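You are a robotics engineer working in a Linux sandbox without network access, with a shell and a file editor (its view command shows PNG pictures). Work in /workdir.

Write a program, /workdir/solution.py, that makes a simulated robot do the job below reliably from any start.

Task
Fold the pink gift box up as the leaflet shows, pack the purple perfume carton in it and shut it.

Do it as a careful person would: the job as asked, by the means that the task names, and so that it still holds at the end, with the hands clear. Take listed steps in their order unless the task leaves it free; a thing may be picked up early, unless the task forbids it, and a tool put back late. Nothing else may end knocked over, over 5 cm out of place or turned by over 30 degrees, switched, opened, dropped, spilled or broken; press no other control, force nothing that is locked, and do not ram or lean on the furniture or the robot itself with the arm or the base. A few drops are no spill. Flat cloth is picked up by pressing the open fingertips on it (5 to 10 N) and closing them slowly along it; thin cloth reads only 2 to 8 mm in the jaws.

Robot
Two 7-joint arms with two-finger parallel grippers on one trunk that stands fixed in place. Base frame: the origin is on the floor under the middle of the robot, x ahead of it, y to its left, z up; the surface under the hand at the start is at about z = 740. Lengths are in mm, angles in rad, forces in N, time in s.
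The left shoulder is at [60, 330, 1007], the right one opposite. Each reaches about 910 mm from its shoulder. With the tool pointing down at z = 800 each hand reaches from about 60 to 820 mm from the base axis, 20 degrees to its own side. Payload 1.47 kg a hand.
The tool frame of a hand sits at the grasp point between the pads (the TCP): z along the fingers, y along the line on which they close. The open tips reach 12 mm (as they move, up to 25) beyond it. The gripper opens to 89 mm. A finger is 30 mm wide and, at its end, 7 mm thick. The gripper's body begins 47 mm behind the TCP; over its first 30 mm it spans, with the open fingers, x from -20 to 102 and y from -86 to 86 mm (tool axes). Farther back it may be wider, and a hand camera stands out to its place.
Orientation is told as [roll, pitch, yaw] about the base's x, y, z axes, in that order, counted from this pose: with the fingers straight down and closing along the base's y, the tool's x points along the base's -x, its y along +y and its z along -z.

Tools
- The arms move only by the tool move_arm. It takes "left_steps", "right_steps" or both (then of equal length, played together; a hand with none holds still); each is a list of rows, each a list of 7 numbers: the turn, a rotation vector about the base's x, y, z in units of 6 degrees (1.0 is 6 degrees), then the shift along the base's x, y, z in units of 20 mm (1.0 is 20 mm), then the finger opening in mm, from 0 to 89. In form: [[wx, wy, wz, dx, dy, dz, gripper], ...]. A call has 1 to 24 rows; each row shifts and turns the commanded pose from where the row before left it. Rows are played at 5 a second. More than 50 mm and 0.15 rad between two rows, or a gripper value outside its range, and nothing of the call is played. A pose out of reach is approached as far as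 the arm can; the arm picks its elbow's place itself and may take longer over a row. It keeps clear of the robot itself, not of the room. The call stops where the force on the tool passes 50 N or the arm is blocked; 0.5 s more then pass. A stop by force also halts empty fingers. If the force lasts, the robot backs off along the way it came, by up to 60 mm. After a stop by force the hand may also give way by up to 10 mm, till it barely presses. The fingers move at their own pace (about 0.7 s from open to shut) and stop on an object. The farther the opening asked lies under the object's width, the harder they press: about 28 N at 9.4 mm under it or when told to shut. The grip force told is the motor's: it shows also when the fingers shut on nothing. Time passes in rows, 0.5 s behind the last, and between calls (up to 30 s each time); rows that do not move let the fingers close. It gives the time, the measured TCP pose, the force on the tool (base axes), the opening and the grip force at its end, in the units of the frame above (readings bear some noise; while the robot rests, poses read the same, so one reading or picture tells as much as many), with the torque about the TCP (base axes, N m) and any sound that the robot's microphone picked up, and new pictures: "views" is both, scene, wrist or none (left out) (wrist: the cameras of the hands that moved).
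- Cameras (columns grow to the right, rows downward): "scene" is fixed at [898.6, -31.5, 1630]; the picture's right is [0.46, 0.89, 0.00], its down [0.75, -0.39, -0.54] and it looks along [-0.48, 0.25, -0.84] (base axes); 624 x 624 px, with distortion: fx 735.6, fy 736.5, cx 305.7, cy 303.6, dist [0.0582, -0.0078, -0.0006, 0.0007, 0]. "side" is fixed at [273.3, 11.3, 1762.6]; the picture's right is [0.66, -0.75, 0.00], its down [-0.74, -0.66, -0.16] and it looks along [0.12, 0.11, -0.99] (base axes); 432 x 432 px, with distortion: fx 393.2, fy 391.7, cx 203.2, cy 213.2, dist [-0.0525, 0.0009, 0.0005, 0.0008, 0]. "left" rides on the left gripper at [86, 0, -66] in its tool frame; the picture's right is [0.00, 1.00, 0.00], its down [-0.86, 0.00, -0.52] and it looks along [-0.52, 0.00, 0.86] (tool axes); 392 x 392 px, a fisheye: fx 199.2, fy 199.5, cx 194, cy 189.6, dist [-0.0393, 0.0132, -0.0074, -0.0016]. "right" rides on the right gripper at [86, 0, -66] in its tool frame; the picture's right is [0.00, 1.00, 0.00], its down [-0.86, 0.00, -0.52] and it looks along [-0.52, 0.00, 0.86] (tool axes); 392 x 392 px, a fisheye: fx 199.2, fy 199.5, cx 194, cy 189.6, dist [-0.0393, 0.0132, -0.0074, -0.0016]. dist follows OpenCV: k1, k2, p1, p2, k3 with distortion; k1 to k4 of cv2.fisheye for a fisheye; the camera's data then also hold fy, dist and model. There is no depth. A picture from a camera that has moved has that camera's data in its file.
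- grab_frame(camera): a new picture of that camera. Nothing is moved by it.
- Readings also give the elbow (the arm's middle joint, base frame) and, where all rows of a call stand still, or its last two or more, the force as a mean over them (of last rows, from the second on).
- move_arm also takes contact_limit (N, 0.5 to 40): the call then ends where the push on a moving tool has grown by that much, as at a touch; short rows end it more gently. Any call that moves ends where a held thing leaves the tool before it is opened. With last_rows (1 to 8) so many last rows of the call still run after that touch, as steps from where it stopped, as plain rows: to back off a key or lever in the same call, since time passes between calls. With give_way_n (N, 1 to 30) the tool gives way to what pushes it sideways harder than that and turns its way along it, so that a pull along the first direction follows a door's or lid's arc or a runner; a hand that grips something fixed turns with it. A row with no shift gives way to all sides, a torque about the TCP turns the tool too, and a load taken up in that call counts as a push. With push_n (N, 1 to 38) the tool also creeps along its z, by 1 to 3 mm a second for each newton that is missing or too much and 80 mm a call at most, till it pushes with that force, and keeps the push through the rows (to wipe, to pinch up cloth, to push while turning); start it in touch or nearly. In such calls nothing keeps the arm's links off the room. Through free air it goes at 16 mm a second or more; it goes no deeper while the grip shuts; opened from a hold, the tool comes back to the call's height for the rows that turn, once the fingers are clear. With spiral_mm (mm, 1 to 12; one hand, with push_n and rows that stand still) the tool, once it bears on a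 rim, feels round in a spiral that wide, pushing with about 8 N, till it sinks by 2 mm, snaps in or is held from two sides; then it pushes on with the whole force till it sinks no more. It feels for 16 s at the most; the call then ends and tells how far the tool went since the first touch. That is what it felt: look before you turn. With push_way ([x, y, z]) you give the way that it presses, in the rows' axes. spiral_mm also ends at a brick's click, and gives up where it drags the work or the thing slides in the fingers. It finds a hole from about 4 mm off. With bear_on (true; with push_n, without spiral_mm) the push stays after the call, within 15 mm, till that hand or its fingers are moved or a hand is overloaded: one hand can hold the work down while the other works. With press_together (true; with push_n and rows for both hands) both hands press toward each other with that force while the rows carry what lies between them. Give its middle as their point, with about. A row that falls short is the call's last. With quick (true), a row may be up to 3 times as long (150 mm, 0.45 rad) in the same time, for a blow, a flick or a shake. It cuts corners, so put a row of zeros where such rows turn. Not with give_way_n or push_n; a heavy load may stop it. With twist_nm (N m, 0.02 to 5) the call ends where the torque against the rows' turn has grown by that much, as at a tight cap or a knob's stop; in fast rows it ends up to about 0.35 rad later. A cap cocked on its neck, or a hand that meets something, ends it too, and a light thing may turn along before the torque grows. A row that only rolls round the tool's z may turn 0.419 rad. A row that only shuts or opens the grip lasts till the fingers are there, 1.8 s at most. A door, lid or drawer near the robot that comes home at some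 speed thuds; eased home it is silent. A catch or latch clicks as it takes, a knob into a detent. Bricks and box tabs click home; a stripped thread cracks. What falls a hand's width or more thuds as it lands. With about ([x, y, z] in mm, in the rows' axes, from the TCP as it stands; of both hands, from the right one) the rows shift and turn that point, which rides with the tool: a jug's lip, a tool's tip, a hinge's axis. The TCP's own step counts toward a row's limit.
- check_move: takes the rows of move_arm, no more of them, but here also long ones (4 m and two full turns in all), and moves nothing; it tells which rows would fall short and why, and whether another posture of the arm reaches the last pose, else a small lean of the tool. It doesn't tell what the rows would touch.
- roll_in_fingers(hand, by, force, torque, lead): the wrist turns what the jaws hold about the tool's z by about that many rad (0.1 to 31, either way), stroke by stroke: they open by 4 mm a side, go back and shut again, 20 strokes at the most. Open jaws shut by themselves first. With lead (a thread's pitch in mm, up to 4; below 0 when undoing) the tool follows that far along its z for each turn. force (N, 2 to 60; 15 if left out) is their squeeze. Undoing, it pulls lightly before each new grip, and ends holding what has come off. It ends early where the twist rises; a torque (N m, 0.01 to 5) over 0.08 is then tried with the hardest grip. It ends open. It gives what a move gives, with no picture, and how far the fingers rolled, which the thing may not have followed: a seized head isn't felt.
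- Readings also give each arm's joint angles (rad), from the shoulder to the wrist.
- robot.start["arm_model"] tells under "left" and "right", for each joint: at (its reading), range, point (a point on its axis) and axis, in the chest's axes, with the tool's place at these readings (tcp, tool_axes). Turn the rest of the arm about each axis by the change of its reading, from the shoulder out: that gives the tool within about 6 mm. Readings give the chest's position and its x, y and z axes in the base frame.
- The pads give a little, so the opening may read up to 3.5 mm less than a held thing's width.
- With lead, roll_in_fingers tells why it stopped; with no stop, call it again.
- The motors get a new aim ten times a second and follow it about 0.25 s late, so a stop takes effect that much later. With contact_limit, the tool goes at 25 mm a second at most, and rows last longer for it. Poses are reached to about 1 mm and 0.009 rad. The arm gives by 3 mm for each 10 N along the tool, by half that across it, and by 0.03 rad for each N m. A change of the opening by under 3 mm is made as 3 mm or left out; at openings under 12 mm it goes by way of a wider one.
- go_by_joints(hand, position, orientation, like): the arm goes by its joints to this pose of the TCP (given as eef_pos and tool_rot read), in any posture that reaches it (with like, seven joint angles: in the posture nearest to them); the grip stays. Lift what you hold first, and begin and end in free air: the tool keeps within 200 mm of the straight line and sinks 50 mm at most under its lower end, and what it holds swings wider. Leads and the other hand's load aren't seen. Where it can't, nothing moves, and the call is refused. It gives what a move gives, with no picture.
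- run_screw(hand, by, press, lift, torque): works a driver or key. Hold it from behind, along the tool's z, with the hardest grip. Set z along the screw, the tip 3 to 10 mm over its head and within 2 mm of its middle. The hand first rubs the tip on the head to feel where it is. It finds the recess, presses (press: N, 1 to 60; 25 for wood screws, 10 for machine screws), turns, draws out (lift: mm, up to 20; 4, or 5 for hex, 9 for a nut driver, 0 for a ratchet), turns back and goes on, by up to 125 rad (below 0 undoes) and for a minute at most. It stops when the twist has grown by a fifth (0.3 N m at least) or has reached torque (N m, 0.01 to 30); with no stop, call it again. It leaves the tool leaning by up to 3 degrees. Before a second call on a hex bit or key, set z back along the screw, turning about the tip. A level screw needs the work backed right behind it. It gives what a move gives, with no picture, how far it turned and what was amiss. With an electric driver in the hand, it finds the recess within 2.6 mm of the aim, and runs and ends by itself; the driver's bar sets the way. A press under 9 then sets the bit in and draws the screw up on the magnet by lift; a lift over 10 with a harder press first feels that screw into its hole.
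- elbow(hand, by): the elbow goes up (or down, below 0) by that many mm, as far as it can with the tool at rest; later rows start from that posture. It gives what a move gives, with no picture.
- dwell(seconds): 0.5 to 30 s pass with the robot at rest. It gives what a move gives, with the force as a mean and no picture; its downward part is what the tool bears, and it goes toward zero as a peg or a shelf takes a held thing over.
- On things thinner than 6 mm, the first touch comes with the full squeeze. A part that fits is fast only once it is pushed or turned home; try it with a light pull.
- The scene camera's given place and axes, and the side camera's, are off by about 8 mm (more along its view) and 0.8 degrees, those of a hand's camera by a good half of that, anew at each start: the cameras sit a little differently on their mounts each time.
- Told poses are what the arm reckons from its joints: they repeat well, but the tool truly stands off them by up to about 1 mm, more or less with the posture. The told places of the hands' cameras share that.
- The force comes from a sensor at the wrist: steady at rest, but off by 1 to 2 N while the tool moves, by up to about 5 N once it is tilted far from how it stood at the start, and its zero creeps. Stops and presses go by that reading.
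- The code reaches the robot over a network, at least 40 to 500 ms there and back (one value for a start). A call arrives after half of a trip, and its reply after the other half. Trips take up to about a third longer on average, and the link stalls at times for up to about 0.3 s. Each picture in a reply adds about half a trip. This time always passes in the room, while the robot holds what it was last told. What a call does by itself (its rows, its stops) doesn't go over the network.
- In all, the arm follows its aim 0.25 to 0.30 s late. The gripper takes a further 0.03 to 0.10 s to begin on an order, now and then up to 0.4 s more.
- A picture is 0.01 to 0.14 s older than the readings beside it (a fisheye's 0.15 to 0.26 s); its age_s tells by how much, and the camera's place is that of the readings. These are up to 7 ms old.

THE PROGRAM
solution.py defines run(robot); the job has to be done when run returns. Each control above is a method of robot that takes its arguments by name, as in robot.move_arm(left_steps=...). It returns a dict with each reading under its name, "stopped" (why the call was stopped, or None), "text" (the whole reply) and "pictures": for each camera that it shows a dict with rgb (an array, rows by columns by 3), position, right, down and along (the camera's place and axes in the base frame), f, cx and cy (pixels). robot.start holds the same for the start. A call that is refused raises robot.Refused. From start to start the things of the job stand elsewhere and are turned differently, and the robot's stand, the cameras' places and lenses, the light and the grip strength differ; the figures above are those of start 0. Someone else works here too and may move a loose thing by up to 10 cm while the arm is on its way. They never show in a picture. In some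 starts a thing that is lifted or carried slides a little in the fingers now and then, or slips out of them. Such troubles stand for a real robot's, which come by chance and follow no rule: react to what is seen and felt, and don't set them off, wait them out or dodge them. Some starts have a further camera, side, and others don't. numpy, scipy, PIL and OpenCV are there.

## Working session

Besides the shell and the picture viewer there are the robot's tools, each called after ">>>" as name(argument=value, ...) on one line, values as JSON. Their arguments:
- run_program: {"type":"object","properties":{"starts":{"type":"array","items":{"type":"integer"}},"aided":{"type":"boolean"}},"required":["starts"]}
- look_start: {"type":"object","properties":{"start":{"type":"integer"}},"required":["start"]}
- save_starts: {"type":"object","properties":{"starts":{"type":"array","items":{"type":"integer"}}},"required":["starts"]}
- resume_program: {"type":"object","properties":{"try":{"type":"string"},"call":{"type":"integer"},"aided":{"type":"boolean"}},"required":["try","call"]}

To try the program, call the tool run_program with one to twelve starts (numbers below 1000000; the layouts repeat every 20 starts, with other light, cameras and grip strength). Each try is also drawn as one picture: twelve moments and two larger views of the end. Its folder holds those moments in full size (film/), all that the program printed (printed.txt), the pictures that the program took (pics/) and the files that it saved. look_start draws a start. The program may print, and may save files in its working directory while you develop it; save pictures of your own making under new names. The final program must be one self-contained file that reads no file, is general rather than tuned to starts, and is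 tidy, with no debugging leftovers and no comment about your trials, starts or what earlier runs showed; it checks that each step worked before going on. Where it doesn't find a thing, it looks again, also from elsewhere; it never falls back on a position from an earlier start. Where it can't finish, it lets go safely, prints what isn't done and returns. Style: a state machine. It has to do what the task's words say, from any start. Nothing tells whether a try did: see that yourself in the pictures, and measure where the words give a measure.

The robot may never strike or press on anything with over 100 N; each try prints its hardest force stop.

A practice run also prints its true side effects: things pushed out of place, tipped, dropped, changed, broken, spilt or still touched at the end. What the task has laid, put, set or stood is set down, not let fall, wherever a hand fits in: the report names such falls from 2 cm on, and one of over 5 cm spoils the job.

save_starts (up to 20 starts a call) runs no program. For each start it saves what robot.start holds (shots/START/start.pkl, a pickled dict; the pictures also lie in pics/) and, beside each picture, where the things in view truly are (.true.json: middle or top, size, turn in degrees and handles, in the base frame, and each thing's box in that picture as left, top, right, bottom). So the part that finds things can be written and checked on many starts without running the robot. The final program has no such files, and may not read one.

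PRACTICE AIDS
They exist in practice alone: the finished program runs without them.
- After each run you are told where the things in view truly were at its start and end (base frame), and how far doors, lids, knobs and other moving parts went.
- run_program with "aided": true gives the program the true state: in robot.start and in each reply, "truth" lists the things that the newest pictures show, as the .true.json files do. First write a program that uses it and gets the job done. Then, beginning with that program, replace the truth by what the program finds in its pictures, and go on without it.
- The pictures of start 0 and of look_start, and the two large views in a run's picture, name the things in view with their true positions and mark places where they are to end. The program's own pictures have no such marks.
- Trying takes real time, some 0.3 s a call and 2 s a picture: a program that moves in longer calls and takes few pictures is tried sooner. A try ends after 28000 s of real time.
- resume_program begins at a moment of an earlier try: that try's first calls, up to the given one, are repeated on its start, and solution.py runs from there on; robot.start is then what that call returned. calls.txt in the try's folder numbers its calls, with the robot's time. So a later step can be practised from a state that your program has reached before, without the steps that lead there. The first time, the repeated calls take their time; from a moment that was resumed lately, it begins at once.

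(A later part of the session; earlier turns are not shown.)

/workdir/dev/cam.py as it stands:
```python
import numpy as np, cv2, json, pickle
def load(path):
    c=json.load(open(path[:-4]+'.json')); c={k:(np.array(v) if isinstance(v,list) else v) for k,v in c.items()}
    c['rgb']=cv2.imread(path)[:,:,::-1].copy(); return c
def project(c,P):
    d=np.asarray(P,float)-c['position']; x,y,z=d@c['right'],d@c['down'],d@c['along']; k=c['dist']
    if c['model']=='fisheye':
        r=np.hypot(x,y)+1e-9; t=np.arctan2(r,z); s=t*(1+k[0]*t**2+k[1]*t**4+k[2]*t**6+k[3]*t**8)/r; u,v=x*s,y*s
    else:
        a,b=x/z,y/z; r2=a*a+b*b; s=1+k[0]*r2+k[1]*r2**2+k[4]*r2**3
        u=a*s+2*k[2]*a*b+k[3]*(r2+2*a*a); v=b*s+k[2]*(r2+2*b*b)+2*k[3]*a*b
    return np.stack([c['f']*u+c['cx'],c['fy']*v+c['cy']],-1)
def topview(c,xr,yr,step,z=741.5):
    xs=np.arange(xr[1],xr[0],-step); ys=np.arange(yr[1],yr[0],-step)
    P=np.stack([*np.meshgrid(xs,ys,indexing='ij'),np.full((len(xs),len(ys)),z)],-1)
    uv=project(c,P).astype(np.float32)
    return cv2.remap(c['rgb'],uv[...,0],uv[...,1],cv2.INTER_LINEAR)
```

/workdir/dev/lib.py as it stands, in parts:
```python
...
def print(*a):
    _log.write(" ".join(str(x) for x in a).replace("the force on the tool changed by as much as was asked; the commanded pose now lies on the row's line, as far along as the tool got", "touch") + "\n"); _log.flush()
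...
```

View /tmp/a.jpg

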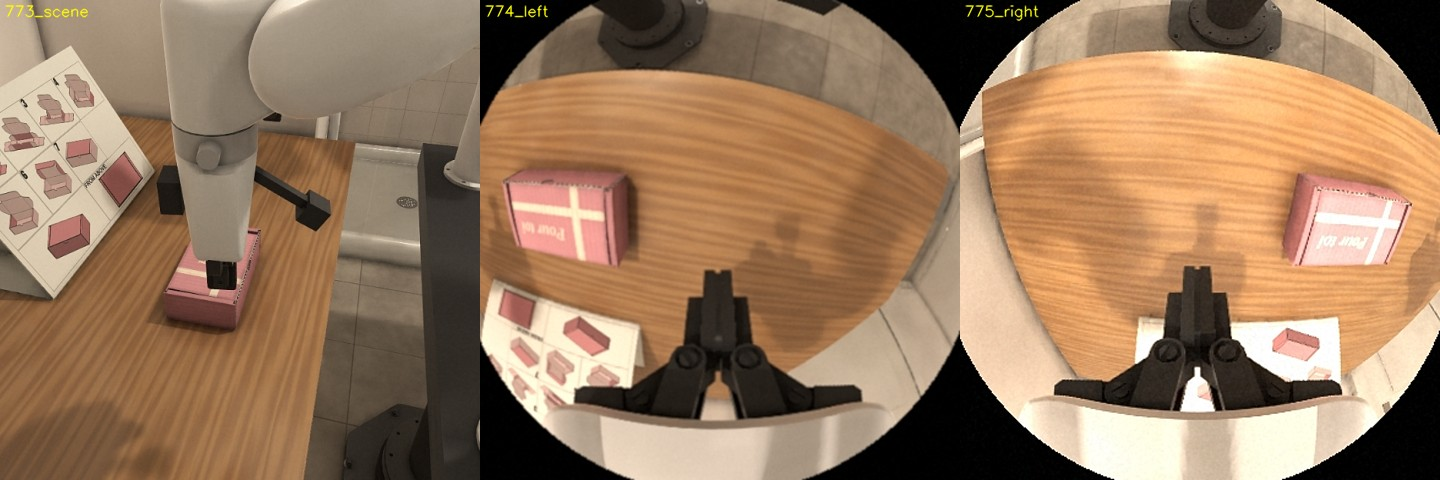

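```bash
cd /workdir; ls shots/0 shots/0/pics; python3 - <<'E'
import json,glob,numpy as np
for s in range(20):
    T={}
    for f in glob.glob(f'shots/{s}/pics/*.true.json'):
        d=json.load(open(f)); d=d['things'] if isinstance(d,dict) else d
        for x in d: T[x['name']]=x
    if s==0: print(T['pink gift box'],T.get('gift box leaflet'),T['purple perfume carton'],T['pink gift box lid'],[k for k in T if 'pink' not in k])
    b=T['pink gift box']; c=T['purple perfume carton']; l=T.get('gift box leaflet',{})
    print(s,b['centre'],b['yaw'],b.get('size'),'C',c['centre'],c['yaw'],c.get('size'),'L',l.get('centre'),l.get('yaw'),l.get('size'),[k for k in T if 'pink' not in k and 'carton' not in k and 'leaflet' not in k])
E
cat dev/tv.py
```

```text
shots/0:
pics
start.pkl

shots/0/pics:
000_left.json
000_left.png
000_left.true.json
000_right.json
000_right.png
000_right.true.json
000_scene.json
000_scene.png
000_scene.true.json
000_side.json
000_side.png
000_side.true.json
{'name': 'pink gift box', 'centre': [391.0, 222.0, 741.0], 'size': [186.0, 108.0, 3.0], 'yaw': -70.0, 'tilt': 0, 'foot_top_z': [740.0, 743.0], 'box': [23, 74, 117, 171]} None {'name': 'purple perfume carton', 'centre': [378.0, -50.0, 758.0], 'size': [120.0, 52.0, 36.0], 'yaw': -135.0, 'tilt': 0, 'foot_top_z': [740.0, 776.0], 'box': [-20, 108, 15, 169]} {'name': 'pink gift box lid', 'centre': [540.0, 278.0, 741.0], 'moves': 'turns', 'axis': [0.35, -0.94, 0.0], 'pivot': [491.0, 259.0, 741.0], 'now': -0.0, 'shut_open': [90.0, 0.0], 'box': [63, 157, 141, 223]} ['purple perfume carton']
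0 [391.0, 222.0, 741.0] -70.0 [186.0, 108.0, 3.0] C [378.0, -50.0, 758.0] -135.0 [120.0, 52.0, 36.0] L None None None []
1 [429.0, 80.0, 741.0] 27.0 [186.0, 108.0, 3.0] C [372.0, -173.0, 758.0] 172.0 [120.0, 52.0, 36.0] L [738.0, 8.0, 873.0] -108.0 [420.0, 193.0, 265.0] []
2 [455.0, 133.0, 741.0] -44.0 [186.0, 108.0, 3.0] C [473.0, -112.0, 758.0] 38.0 [120.0, 52.0, 36.0] L [857.0, 274.0, 873.0] -107.0 [420.0, 193.0, 265.0] []
3 [475.0, 142.0, 741.0] -97.0 [186.0, 108.0, 3.0] C [557.0, -112.0, 758.0] 21.0 [120.0, 52.0, 36.0] L None None None []
4 [444.0, 110.0, 741.0] -45.0 [186.0, 108.0, 3.0] C [497.0, -155.0, 758.0] 174.0 [120.0, 52.0, 36.0] L None None None []
5 [432.0, 45.0, 741.0] -81.0 [186.0, 108.0, 3.0] C [492.0, -238.0, 758.0] -143.0 [120.0, 52.0, 36.0] L None None None []
6 [421.0, 216.0, 741.0] -59.0 [186.0, 108.0, 3.0] C [470.0, -132.0, 758.0] 45.0 [120.0, 52.0, 36.0] L [756.0, 103.0, 873.0] -107.0 [420.0, 193.0, 265.0] []
7 [462.0, 150.0, 741.0] -96.0 [186.0, 108.0, 3.0] C [602.0, -80.0, 758.0] -132.0 [120.0, 52.0, 36.0] L None None None []
8 [437.0, 188.0, 741.0] -82.0 [186.0, 108.0, 3.0] C [510.0, -57.0, 758.0] 7.0 [120.0, 52.0, 36.0] L None None None []
9 [402.0, 72.0, 741.0] -122.0 [186.0, 108.0, 3.0] C [447.0, -282.0, 758.0] 95.0 [120.0, 52.0, 36.0] L None None None []
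10 [386.0, 130.0, 741.0] -98.0 [186.0, 108.0, 3.0] C [412.0, -139.0, 758.0] -118.0 [120.0, 52.0, 36.0] L None None None []
11 [413.0, -12.0, 741.0] -79.0 [186.0, 108.0, 3.0] C [567.0, -280.0, 758.0] 107.0 [120.0, 52.0, 36.0] L None None None []
12 [496.0, 246.0, 741.0] -108.0 [186.0, 108.0, 3.0] C [542.0, -98.0, 758.0] 39.0 [120.0, 52.0, 36.0] L None None None []
13 [494.0, 101.0, 741.0] -73.0 [186.0, 108.0, 3.0] C [555.0, -170.0, 758.0] -164.0 [120.0, 52.0, 36.0] L None None None []
14 [479.0, 66.0, 741.0] -34.0 [186.0, 108.0, 3.0] C [460.0, -214.0, 758.0] 6.0 [120.0, 52.0, 36.0] L None None None []
15 [364.0, -49.0, 741.0] -97.0 [186.0, 108.0, 3.0] C [442.0, -322.0, 758.0] -57.0 [120.0, 52.0, 36.0] L None None None []
16 [376.0, 27.0, 741.0] -46.0 [186.0, 108.0, 3.0] C [387.0, -323.0, 758.0] 102.0 [120.0, 52.0, 36.0] L None None None []
17 [527.0, 14.0, 741.0] -68.0 [186.0, 108.0, 3.0] C [532.0, -295.0, 758.0] -4.0 [120.0, 52.0, 36.0] L None None None []
18 [392.0, 183.0, 741.0] -118.0 [186.0, 108.0, 3.0] C [505.0, -245.0, 758.0] -57.0 [120.0, 52.0, 36.0] L None None None []
19 [475.0, 153.0, 741.0] -106.0 [186.0, 108.0, 3.0] C [490.0, -96.0, 758.0] -170.0 [120.0, 52.0, 36.0] L None None None []
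import sys; sys.path.insert(0,'/workdir/dev')
from cam import *
import glob
ims=[]
for s in range(20):
    c=load(glob.glob(f'/workdir/shots/{s}/pics/*scene.png')[0])
    im=topview(c,(100,900),(-500,600),3.4).copy()
    for x in range(200,900,100): cv2.line(im,(0,int((900-x)/3.4)),(8,int((900-x)/3.4)),(255,255,0))
    for y in range(-400,600,200): cv2.line(im,(int((600-y)/3.4),228),(int((600-y)/3.4),236),(255,255,0))
    cv2.putText(im,str(s),(12,18),0,0.6,(0,255,0),2); ims.append(im)
cv2.imwrite('/tmp/tv.jpg',np.vstack([np.hstack(ims[i:i+5]) for i in range(0,20,5)])[:,:,::-1])
```

```bash
cd /workdir; python3 dev/tv.py
```

```text
(no output)
```

View /tmp/tv.jpg

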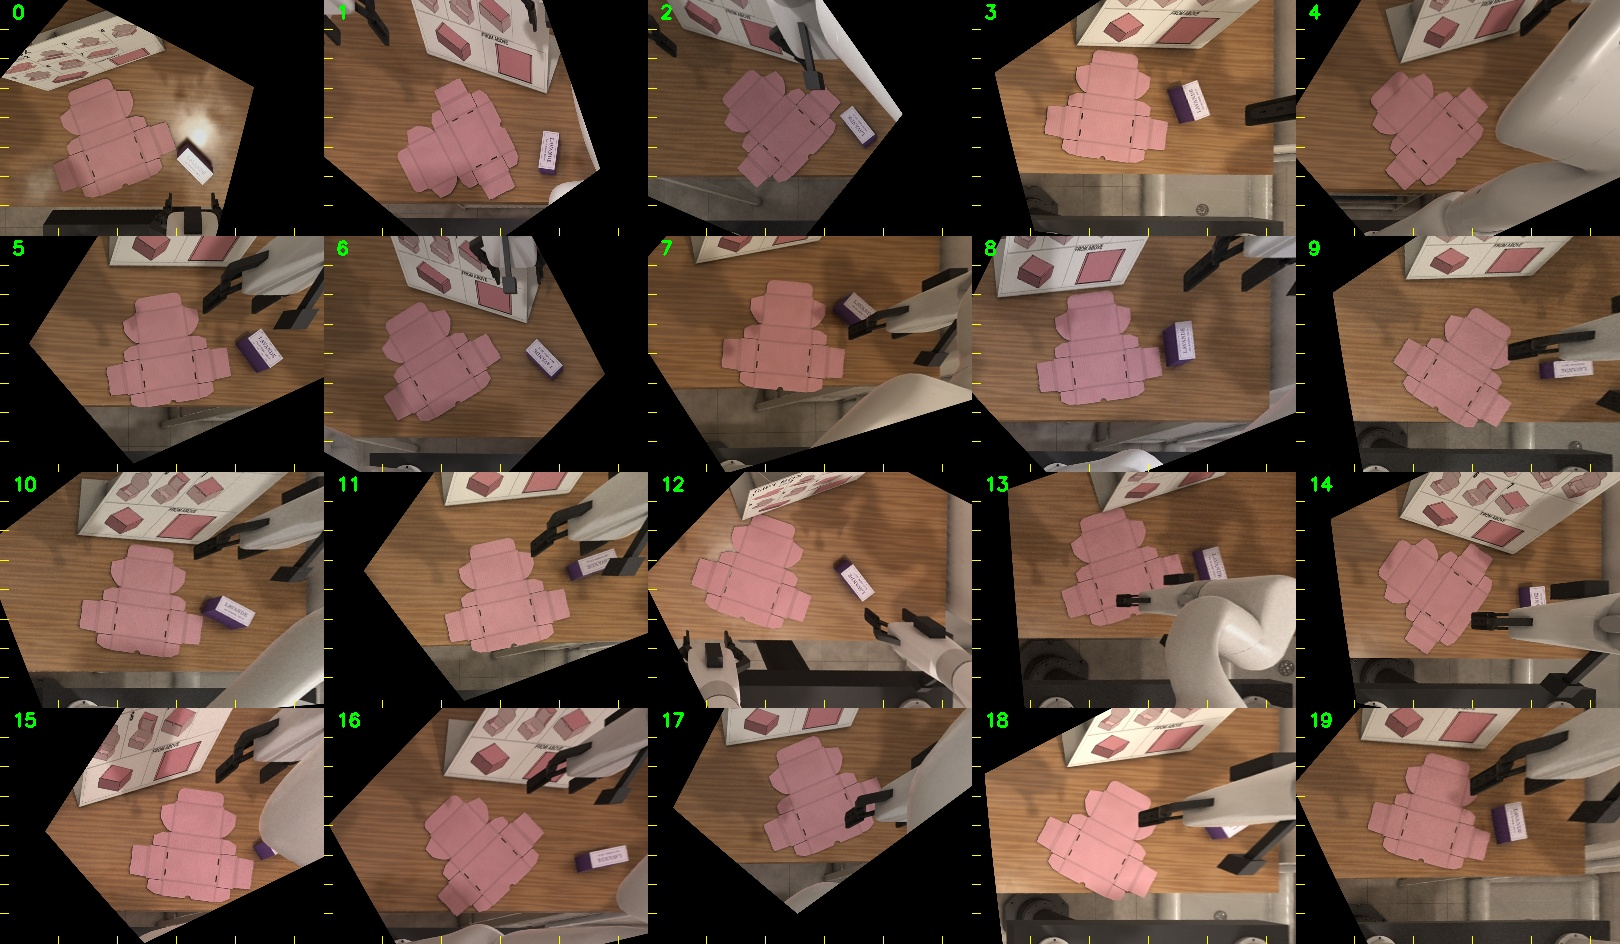

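```bash
cd /workdir
cat runs/045_start3/log.txt | cut -c1-190 | head -60; cat runs/045_start3/solution.py | tail -12; python3 - <<'E'
import pickle,numpy as np
d=pickle.load(open('/workdir/shots/0/start.pkl','rb')); print(d.keys()); print(np.degrees(d['arm_model']['left']['range']).round()); print({k:(v if k!='rgb' else v.shape) for k,v in d['pictures']['left'].items()})
E
```

```text
  >  BW=51 LOW=1 lid=1 ROW=1 TF=1 box (array([463.,  58.,   1.]), -89.0, 0)
pinch          t=171 L tip[-62.  146.4 115. ] F[ 0.5  1.4 -0.7] w2.9
  > moved BW=82 FW=1 LFE=1 LOW=1 lid=6 ROW=1 TF=0 box (array([-1., -6.,  2.]), -90.0, 0)
  > 140 BW=135 FW=1 LBE=-1 LFE=1 lid=6 TF=-0 box (array([-1., -2.,  2.]), -90.0, 0)
[  0.7  -1.8 -10.4 160.4 102.6  59.  -35.3]
   OFF right 5.6 0.014
  > taken BW=139 FW=1 LBE=-6 LFE=1 lid=1 RBE=-6 TF=-0 box (array([-1., -2.,  1.]), -90.0, 0)
               t=192 L tip[-62.4 -59.3  95.2] F[-1.7 -1.2  1.9] w3.1 R tip[30.2 17.6 36.2] F[0.  3.9 4.3] w0.0
   OFF right 10.7 0.017
  > 158 BW=144 FW=1 LBE=-15 LFE=1 lid=2 RBE=-15 box (array([-1., -4.,  1.]), -90.0, 0)
               t=195 L tip[-63.9 -78.7  66. ] F[-1.1  1.2 -1.2] w54.4 R tip[29.6 13.5 32. ] F[0.8 3.7 9.4] w0.0
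  > pressed BW=155 FW=1 LFE=1 lid=2 RBE=-49 box (array([-1., -4.,  1.]), -90.0, 0)
               t=199 L tip[-64.  -78.7  66.1] F[-1.   1.2 -1.3] w54.4 R tip[29.1 10.2 23.1] F[-0.4  7.  24.2] w0.0
repinched      t=204 L tip[-62.  -67.4  82.3] F[-1.2 -1.2 -1.4] w4.0 R tip[30.2  7.  22.6] F[-1.8  2.8 14.4] w0.0
   OFF right 24.8 0.029
  > upright BW=92 FW=1 LBE=-32 LFE=1 LLW=1 LOW=1 lid=-3 RBE=-32 TF=0 box (array([2., 8., 6.]), -89.0, 2)
   OFF left 4.7 0.005
  > tipped BW=79 FW=1 LBE=-25 LFE=1 LOW=1 lid=-10 RFE=1 ROW=1 box (array([ 4., 11., 15.]), -90.0, 10)
tipped         t=228 L tip[-60.  128.  132.1] F[2.2 2.3 6.5] w3.1 R tip[  39.4 -150.6   39.5] F[ 0.3 -0.3  0. ] w0.0
{'pink gift box': (array([ 4., 11., 15.]), 10), 'front wall': (array([  5., -68.,  29.]), None)}
  > laid BW=89 FW=1 LBE=-24 LFE=1 LOW=1 lid=-4 RBE=-32 RFE=1 ROW=1 box (array([ 1.,  9., 11.]), -88.0, 10)
hold           t=250 L tip[-25.3  24.6   4.3] F[ 1.3 -1.  25.2] w0.0 R tip[ 35.7 -98.5   6.3] F[ 0.7 -0.9 -5.2] w0.0
  > pressed BW=85 FW=25 LBE=-24 LFE=1 LOW=1 lid=-4 RBE=-32 RFE=1 ROW=1 box (array([1.2, 5. , 1. ]), -87.0, 0)
front 70   [ 38.8 -77.7  36.6] F [ 0.5 -3.  -3.9] w 0.0 [62.0]
front 100  [ 38.3 -53.6  42.9] F [ 0.1 -4.2 -4.2] w 0.0 [93.0]
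front 130  [ 37.8 -29.9  37.5] F [ 0.2 -4.   0.7] w 0.0 [123.5]
   OFF right 7.4 0.011
front 156  [ 37.4 -18.3  28. ] F [ 4.4 -7.2  9. ] w 0.0 [142.7]
pressed    [ 37.3 -11.6  15.9] F [ 4.4 -7.6 30.6] w 0.0 [161.6, -78.9]
  > front LBE=-24 LFE=-41 RBE=-32 RFE=-41 box (array([-1.1, -0.9,  1. ]), -86.0, 0)
hold           t=297 L tip[-12.4  -3.2   2.9] F[-1.3 -1.3 24.2] w0.0
ear 0      [123.6  71.7  16.9] F [ 0.2  1.2 -0.4] w 0.0 [2.7, 84.1]
ear 168    [60.4 32.  18.1] F [ 0.7 -0.3  0.3] w 0.0 [162.9, 81.4]
ear 0      [123.3 -71.7  17.2] F [ 0.4 -0.  -0.4] w 0.0 [-3.3, 89.9]
ear 168    [ 59.9 -31.4  19.3] F [ 0.6  1.2 -0.3] w 0.0 [165.1, 81.0]
  > ears LBE=-24 LFE=-41 RBE=84 RFE=86 box (array([-0.1, -1. ,  1. ]), -86.0, 0)
hold           t=361 R tip[13.3 -4.1  2.6] F[ 5.1 -3.8 25.6] w0.0
ear 0      [-123.7   71.2   16.9] F [ 0.1  1.8 -0.9] w 0.0 [3.0, 82.0]
ear 168    [-59.7  32.4  17.7] F [-0.7  0.1 -0.2] w 0.0 [165.2, 82.1]
ear 0      [-123.9  -71.5   17.2] F [-0.6  0.5 -0.7] w 0.0 [4.0, 81.9]
ear 168    [-61.2 -31.4  18.6] F [-0.9  1.8  0. ] w 0.0 [164.8, 81.4]
  > ears LBE=85 LFE=86 RBE=84 RFE=86 box (array([ 0.9, -1.1,  1. ]), -86.0, 0)
EARS DONE 419.0
hold           t=435 R tip[42.4 -3.4  7.8] F[ 1.7 -2.1 23.2] w0.0
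  >  BW=82 FW=81 LBE=85 LFE=86 lid=-4 RBE=84 RFE=86 box (array([0., 0., 1.]), -86.0, 0)
seat      [-91.8   1.1  53.6] F [0.  0.3 4.6] w 80.0 ABC [0.0, -0.0, -0.0] ears 86.3 86.2 walls 82.1 78.3 [0. 0. 1.]
   OFF left 4.1 0.019
drawn     [-91.6   2.3  51.2] F [-0.5  0.9  5.4] w 52.4 ABC [0.0, -0.0, -0.0] ears 85.8 90.2 walls 89.2 86.6 [0. 0. 1.]
seated    [-92.6   0.1 120.7] F [0.  0.4 0.2] w 51.6 ABC [None, None, None] ears 85.8 85.4 walls 89.2 83.6 [0. 0. 1.]
p1 [-203.9    0.7    0.8] [-6.9  0.6  2.7]
peeled    [-198.9    0.2   44.1] F [0.5 0.4 0.2] w 41.5 ABC [0.1, -0.5, 23.9] ears 85.8 85.4 walls 89.2 83.6 [0. 0. 1.]
free      [-143.9   -0.7  120.1] F [-0.3  0.2  0.3] w 30.4 ABC [38.3, 1.4, 24.9] ears None None walls 88.8 83.6 [0. 0. 1.]
r1        [-130.4    0.9   66.4] F [-0.8  0.9 -0.3] w 0.0 ABC [64.2, 2.0, 25.9] ears 86.9 85.4 walls 88.5 83.6 [0. 0. 1.]
up        [-94.7  -0.1  80.2] F [-0.2  0.5  0.7] w 0.0 ABC [87.4, 3.6, 29.1] ears 89.2 89.0 walls 88.5 83.6 [0. 0. 1.]
open      [-113.4    0.2   80. ] F [-0.4  0.4  0.9] w 43.6 ABC [88.1, 4.8, 32.9] ears 89.3 89.1 walls 88.5 83.6 [0. 0. 1.]
over 60   [-86.    0.1  78.6] F [-1.3  0.6  1.6] w 43.9 ABC [90.5, 11.8, 48.2] ears 90.0 90.1 walls 88.5 83.6 [0. 0. 1.]
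over 90   [-73.7  -0.4  59.9] F [-0.7  1.   2.5] w 44.4 ABC [90.5, 15.6, 74.0] ears 90.1 90.1 walls 88.5 83.6 [0. 0. 1.]
over 120  [-75.8  -0.7  39. ] F [ 0.2 -0.2  2.1] w 41.5 ABC [90.0, 13.1, 108.9] ears 89.5 89.5 walls 88.5 83.6 [0. 0. 1.]
over 145  [-80.1  -0.5  26.7] F [2.3 1.1 1.3] w 31.2 ABC [88.8, 12.1, 130.7] ears 89.4 89.2 walls 88.5 83.7 [0. 0. 1.]
pinch 22  [-83.6   0.7  23.4] F [1.2 1.1 4.7] w 22.3 ABC [90.5, 20.1, 134.7] ears 90.0 89.9 walls 88.5 84.0 [0. 0. 1.]
    g = Rig(robot); locate(g)
    deepen(g)
    front_wall(g); locate(g, "front")
    for h in ("right", "left"):
        hold_in(g, OTHER[h]); fold_ears(g, h); unhold(g, OTHER[h]); locate(g, "ears")
    print("EARS DONE", g.rep["clock"])
    hold_far(g, "right"); locate(g)
    seat_ears(g, "left")
    if not any(peel3(g, "left", -1, (0, -1, 0)) for _ in range(3)): return
    steer(g, "left")
    if g.parts["left outer wall"]["now"] > 30: roll_in(g, "left")
    locate(g, "side")
dict_keys(['stopped', 'text', 'clock', 'left_eef_pos', 'left_tool_rot', 'left_ft_force', 'left_moment', 'left_grip_width', 'left_grasp_force', 'left_joint angles', 'left_elbow', 'right_eef_pos', 'right_tool_rot', 'right_ft_force', 'right_moment', 'right_grip_width', 'right_grasp_force', 'right_joint angles', 'right_elbow', 'chest position', 'chest axes', 'pictures', 'arm_model'])
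[[-175.  175.]
 [-116.  118.]
 [-175.  175.]
 [  -3.  181.]
 [-175.  175.]
 [ -95.  178.]
 [-175.  175.]]
{'position': array([ 336.1,  481.4, 1073.6]), 'right': array([-1.1e-03,  1.0e+00,  9.0e-04]), 'down': array([8.552e-01, 4.000e-04, 5.184e-01]), 'along': array([ 0.5184,  0.0013, -0.8552]), 'f': 199.2, 'cx': 194.0, 'cy': 189.6, 'fy': 199.5, 'dist': array([-0.0393,  0.0132, -0.0074, -0.0016]), 'model': 'fisheye', 'age_s': 0.2, 'rgb': (392, 392, 3)}
```

```bash
cd /workdir; grep -l "upright" runs/*/log.txt | tr '\n' ' '; f=$(grep -l "repinched" runs/*/log.txt | tail -1); echo $f; cut -c1-200 $f | head -40; grep -h -A3 -B3 "back 40" runs/03[78]*/log.txt | cut -c1-200
```

```text
runs/028_start3/log.txt runs/035_start3/log.txt runs/038_start3/log.txt runs/045_start3/log.txt runs/045_start3/log.txt
  >  BW=51 LOW=1 lid=1 ROW=1 TF=1 box (array([463.,  58.,   1.]), -89.0, 0)
pinch          t=171 L tip[-62.  146.4 115. ] F[ 0.5  1.4 -0.7] w2.9
  > moved BW=82 FW=1 LFE=1 LOW=1 lid=6 ROW=1 TF=0 box (array([-1., -6.,  2.]), -90.0, 0)
  > 140 BW=135 FW=1 LBE=-1 LFE=1 lid=6 TF=-0 box (array([-1., -2.,  2.]), -90.0, 0)
[  0.7  -1.8 -10.4 160.4 102.6  59.  -35.3]
   OFF right 5.6 0.014
  > taken BW=139 FW=1 LBE=-6 LFE=1 lid=1 RBE=-6 TF=-0 box (array([-1., -2.,  1.]), -90.0, 0)
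               t=192 L tip[-62.4 -59.3  95.2] F[-1.7 -1.2  1.9] w3.1 R tip[30.2 17.6 36.2] F[0.  3.9 4.3] w0.0
   OFF right 10.7 0.017
  > 158 BW=144 FW=1 LBE=-15 LFE=1 lid=2 RBE=-15 box (array([-1., -4.,  1.]), -90.0, 0)
               t=195 L tip[-63.9 -78.7  66. ] F[-1.1  1.2 -1.2] w54.4 R tip[29.6 13.5 32. ] F[0.8 3.7 9.4] w0.0
  > pressed BW=155 FW=1 LFE=1 lid=2 RBE=-49 box (array([-1., -4.,  1.]), -90.0, 0)
               t=199 L tip[-64.  -78.7  66.1] F[-1.   1.2 -1.3] w54.4 R tip[29.1 10.2 23.1] F[-0.4  7.  24.2] w0.0
repinched      t=204 L tip[-62.  -67.4  82.3] F[-1.2 -1.2 -1.4] w4.0 R tip[30.2  7.  22.6] F[-1.8  2.8 14.4] w0.0
   OFF right 24.8 0.029
  > upright BW=92 FW=1 LBE=-32 LFE=1 LLW=1 LOW=1 lid=-3 RBE=-32 TF=0 box (array([2., 8., 6.]), -89.0, 2)
   OFF left 4.7 0.005
  > tipped BW=79 FW=1 LBE=-25 LFE=1 LOW=1 lid=-10 RFE=1 ROW=1 box (array([ 4., 11., 15.]), -90.0, 10)
tipped         t=228 L tip[-60.  128.  132.1] F[2.2 2.3 6.5] w3.1 R tip[  39.4 -150.6   39.5] F[ 0.3 -0.3  0. ] w0.0
{'pink gift box': (array([ 4., 11., 15.]), 10), 'front wall': (array([  5., -68.,  29.]), None)}
  > laid BW=89 FW=1 LBE=-24 LFE=1 LOW=1 lid=-4 RBE=-32 RFE=1 ROW=1 box (array([ 1.,  9., 11.]), -88.0, 10)
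hold           t=250 L tip[-25.3  24.6   4.3] F[ 1.3 -1.  25.2] w0.0 R tip[ 35.7 -98.5   6.3] F[ 0.7 -0.9 -5.2] w0.0
  > pressed BW=85 FW=25 LBE=-24 LFE=1 LOW=1 lid=-4 RBE=-32 RFE=1 ROW=1 box (array([1.2, 5. , 1. ]), -87.0, 0)
front 70   [ 38.8 -77.7  36.6] F [ 0.5 -3.  -3.9] w 0.0 [62.0]
front 100  [ 38.3 -53.6  42.9] F [ 0.1 -4.2 -4.2] w 0.0 [93.0]
front 130  [ 37.8 -29.9  37.5] F [ 0.2 -4.   0.7] w 0.0 [123.5]
   OFF right 7.4 0.011
front 156  [ 37.4 -18.3  28. ] F [ 4.4 -7.2  9. ] w 0.0 [142.7]
pressed    [ 37.3 -11.6  15.9] F [ 4.4 -7.6 30.6] w 0.0 [161.6, -78.9]
  > front LBE=-24 LFE=-41 RBE=-32 RFE=-41 box (array([-1.1, -0.9,  1. ]), -86.0, 0)
hold           t=297 L tip[-12.4  -3.2   2.9] F[-1.3 -1.3 24.2] w0.0
ear 0      [123.6  71.7  16.9] F [ 0.2  1.2 -0.4] w 0.0 [2.7, 84.1]
ear 168    [60.4 32.  18.1] F [ 0.7 -0.3  0.3] w 0.0 [162.9, 81.4]
ear 0      [123.3 -71.7  17.2] F [ 0.4 -0.  -0.4] w 0.0 [-3.3, 89.9]
ear 168    [ 59.9 -31.4  19.3] F [ 0.6  1.2 -0.3] w 0.0 [165.1, 81.0]
  > ears LBE=-24 LFE=-41 RBE=84 RFE=86 box (array([-0.1, -1. ,  1. ]), -86.0, 0)
hold           t=361 R tip[13.3 -4.1  2.6] F[ 5.1 -3.8 25.6] w0.0
ear 0      [-123.7   71.2   16.9] F [ 0.1  1.8 -0.9] w 0.0 [3.0, 82.0]
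ear 168    [-59.7  32.4  17.7] F [-0.7  0.1 -0.2] w 0.0 [165.2, 82.1]
ear 0      [-123.9  -71.5   17.2] F [-0.6  0.5 -0.7] w 0.0 [4.0, 81.9]
  > held BW=10 FW=1 LOW=1 ROW=1 box (array([0., 0., 1.]), -89.0, 0)
   OFF left 12.4 0.018
   OFF left 12.2 0.02
back 40    [-89.1 147.5  60.1] F [-1.4  1.2 -2.3] w 0.0 [24.1, 0.5, 45.9]
back 75    [-99.6  99.5 108.4] F [-0.2  1.4 -0.9] w 0.0 [12.7, None, 20.6]
back 115   [-99.7  21.3 112.4] F [-0.3  1.4 -0.9] w 0.0 [12.7, 0.1, 20.6]
  > back BW=13 LLW=21 box (array([ 8. , -1.1,  1. ]), -96.0, 0)
--
  >  FW=1 LOW=1 ROW=1 box (array([465.,  60.,   1.]), -89.0, 0)
hold           t=125 R tip[10.8 -5.6  8.9] F[ 0.1 -1.6 27.3] w0.0
  > held BW=10 FW=1 LOW=1 ROW=1 box (array([0., 0., 1.]), -89.0, 0)
back 40    [-61.6 197.1  99. ] F [-1.   2.2 -2. ] w 0.0 [37.2, 9.1, 0.0, None]
back 75    [-61.5 114.6 163.2] F [-0.6  2.6 -1.4] w 0.0 [68.7, 10.0, 0.0, None]
back 118   [-62.4 -11.6 161.5] F [-0.3  2.5 -0.8] w 0.0 [111.1, 9.1, 0.0, None]
  > back BW=51 LOW=1 lid=1 ROW=1 TF=1 box (array([ 2., -2.,  1.]), -89.0, 0)
```

```bash
cd /workdir; ls dev; wc -l dev/*.py
```

```text
cam.py
e1.py
e10.py
e11.py
e12.py
e2.py
e3.py
e4.py
e5.py
e6.py
e7.py
e8.py
e9.py
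geo.py
lg
lib.py
m.py
mk.sh
mont.py
n.py
o.py
p.py
r1.py
r2.py
r3.py
r4.py
r5.py
r6.py
r7.py
t_el.py
t_ik.py
t_sw.py
t_tuck.py
t_wing.py
tv.py
   17 dev/cam.py
   28 dev/e1.py
   19 dev/e10.py
   22 dev/e11.py
   18 dev/e12.py
   31 dev/e2.py
   31 dev/e3.py
   22 dev/e4.py
   21 dev/e5.py
   25 dev/e6.py
   20 dev/e7.py
   23 dev/e8.py
    4 dev/e9.py
   70 dev/geo.py
  210 dev/lib.py
  128 dev/m.py
   18 dev/mont.py
  162 dev/n.py
   68 dev/o.py
  106 dev/p.py
   12 dev/r1.py
   13 dev/r2.py
    7 dev/r3.py
   11 dev/r4.py
   28 dev/r5.py
    3 dev/r6.py
    4 dev/r7.py
   10 dev/t_el.py
   11 dev/t_ik.py
   25 dev/t_sw.py
   19 dev/t_tuck.py
   23 dev/t_wing.py
   11 dev/tv.py
 1220 total
```

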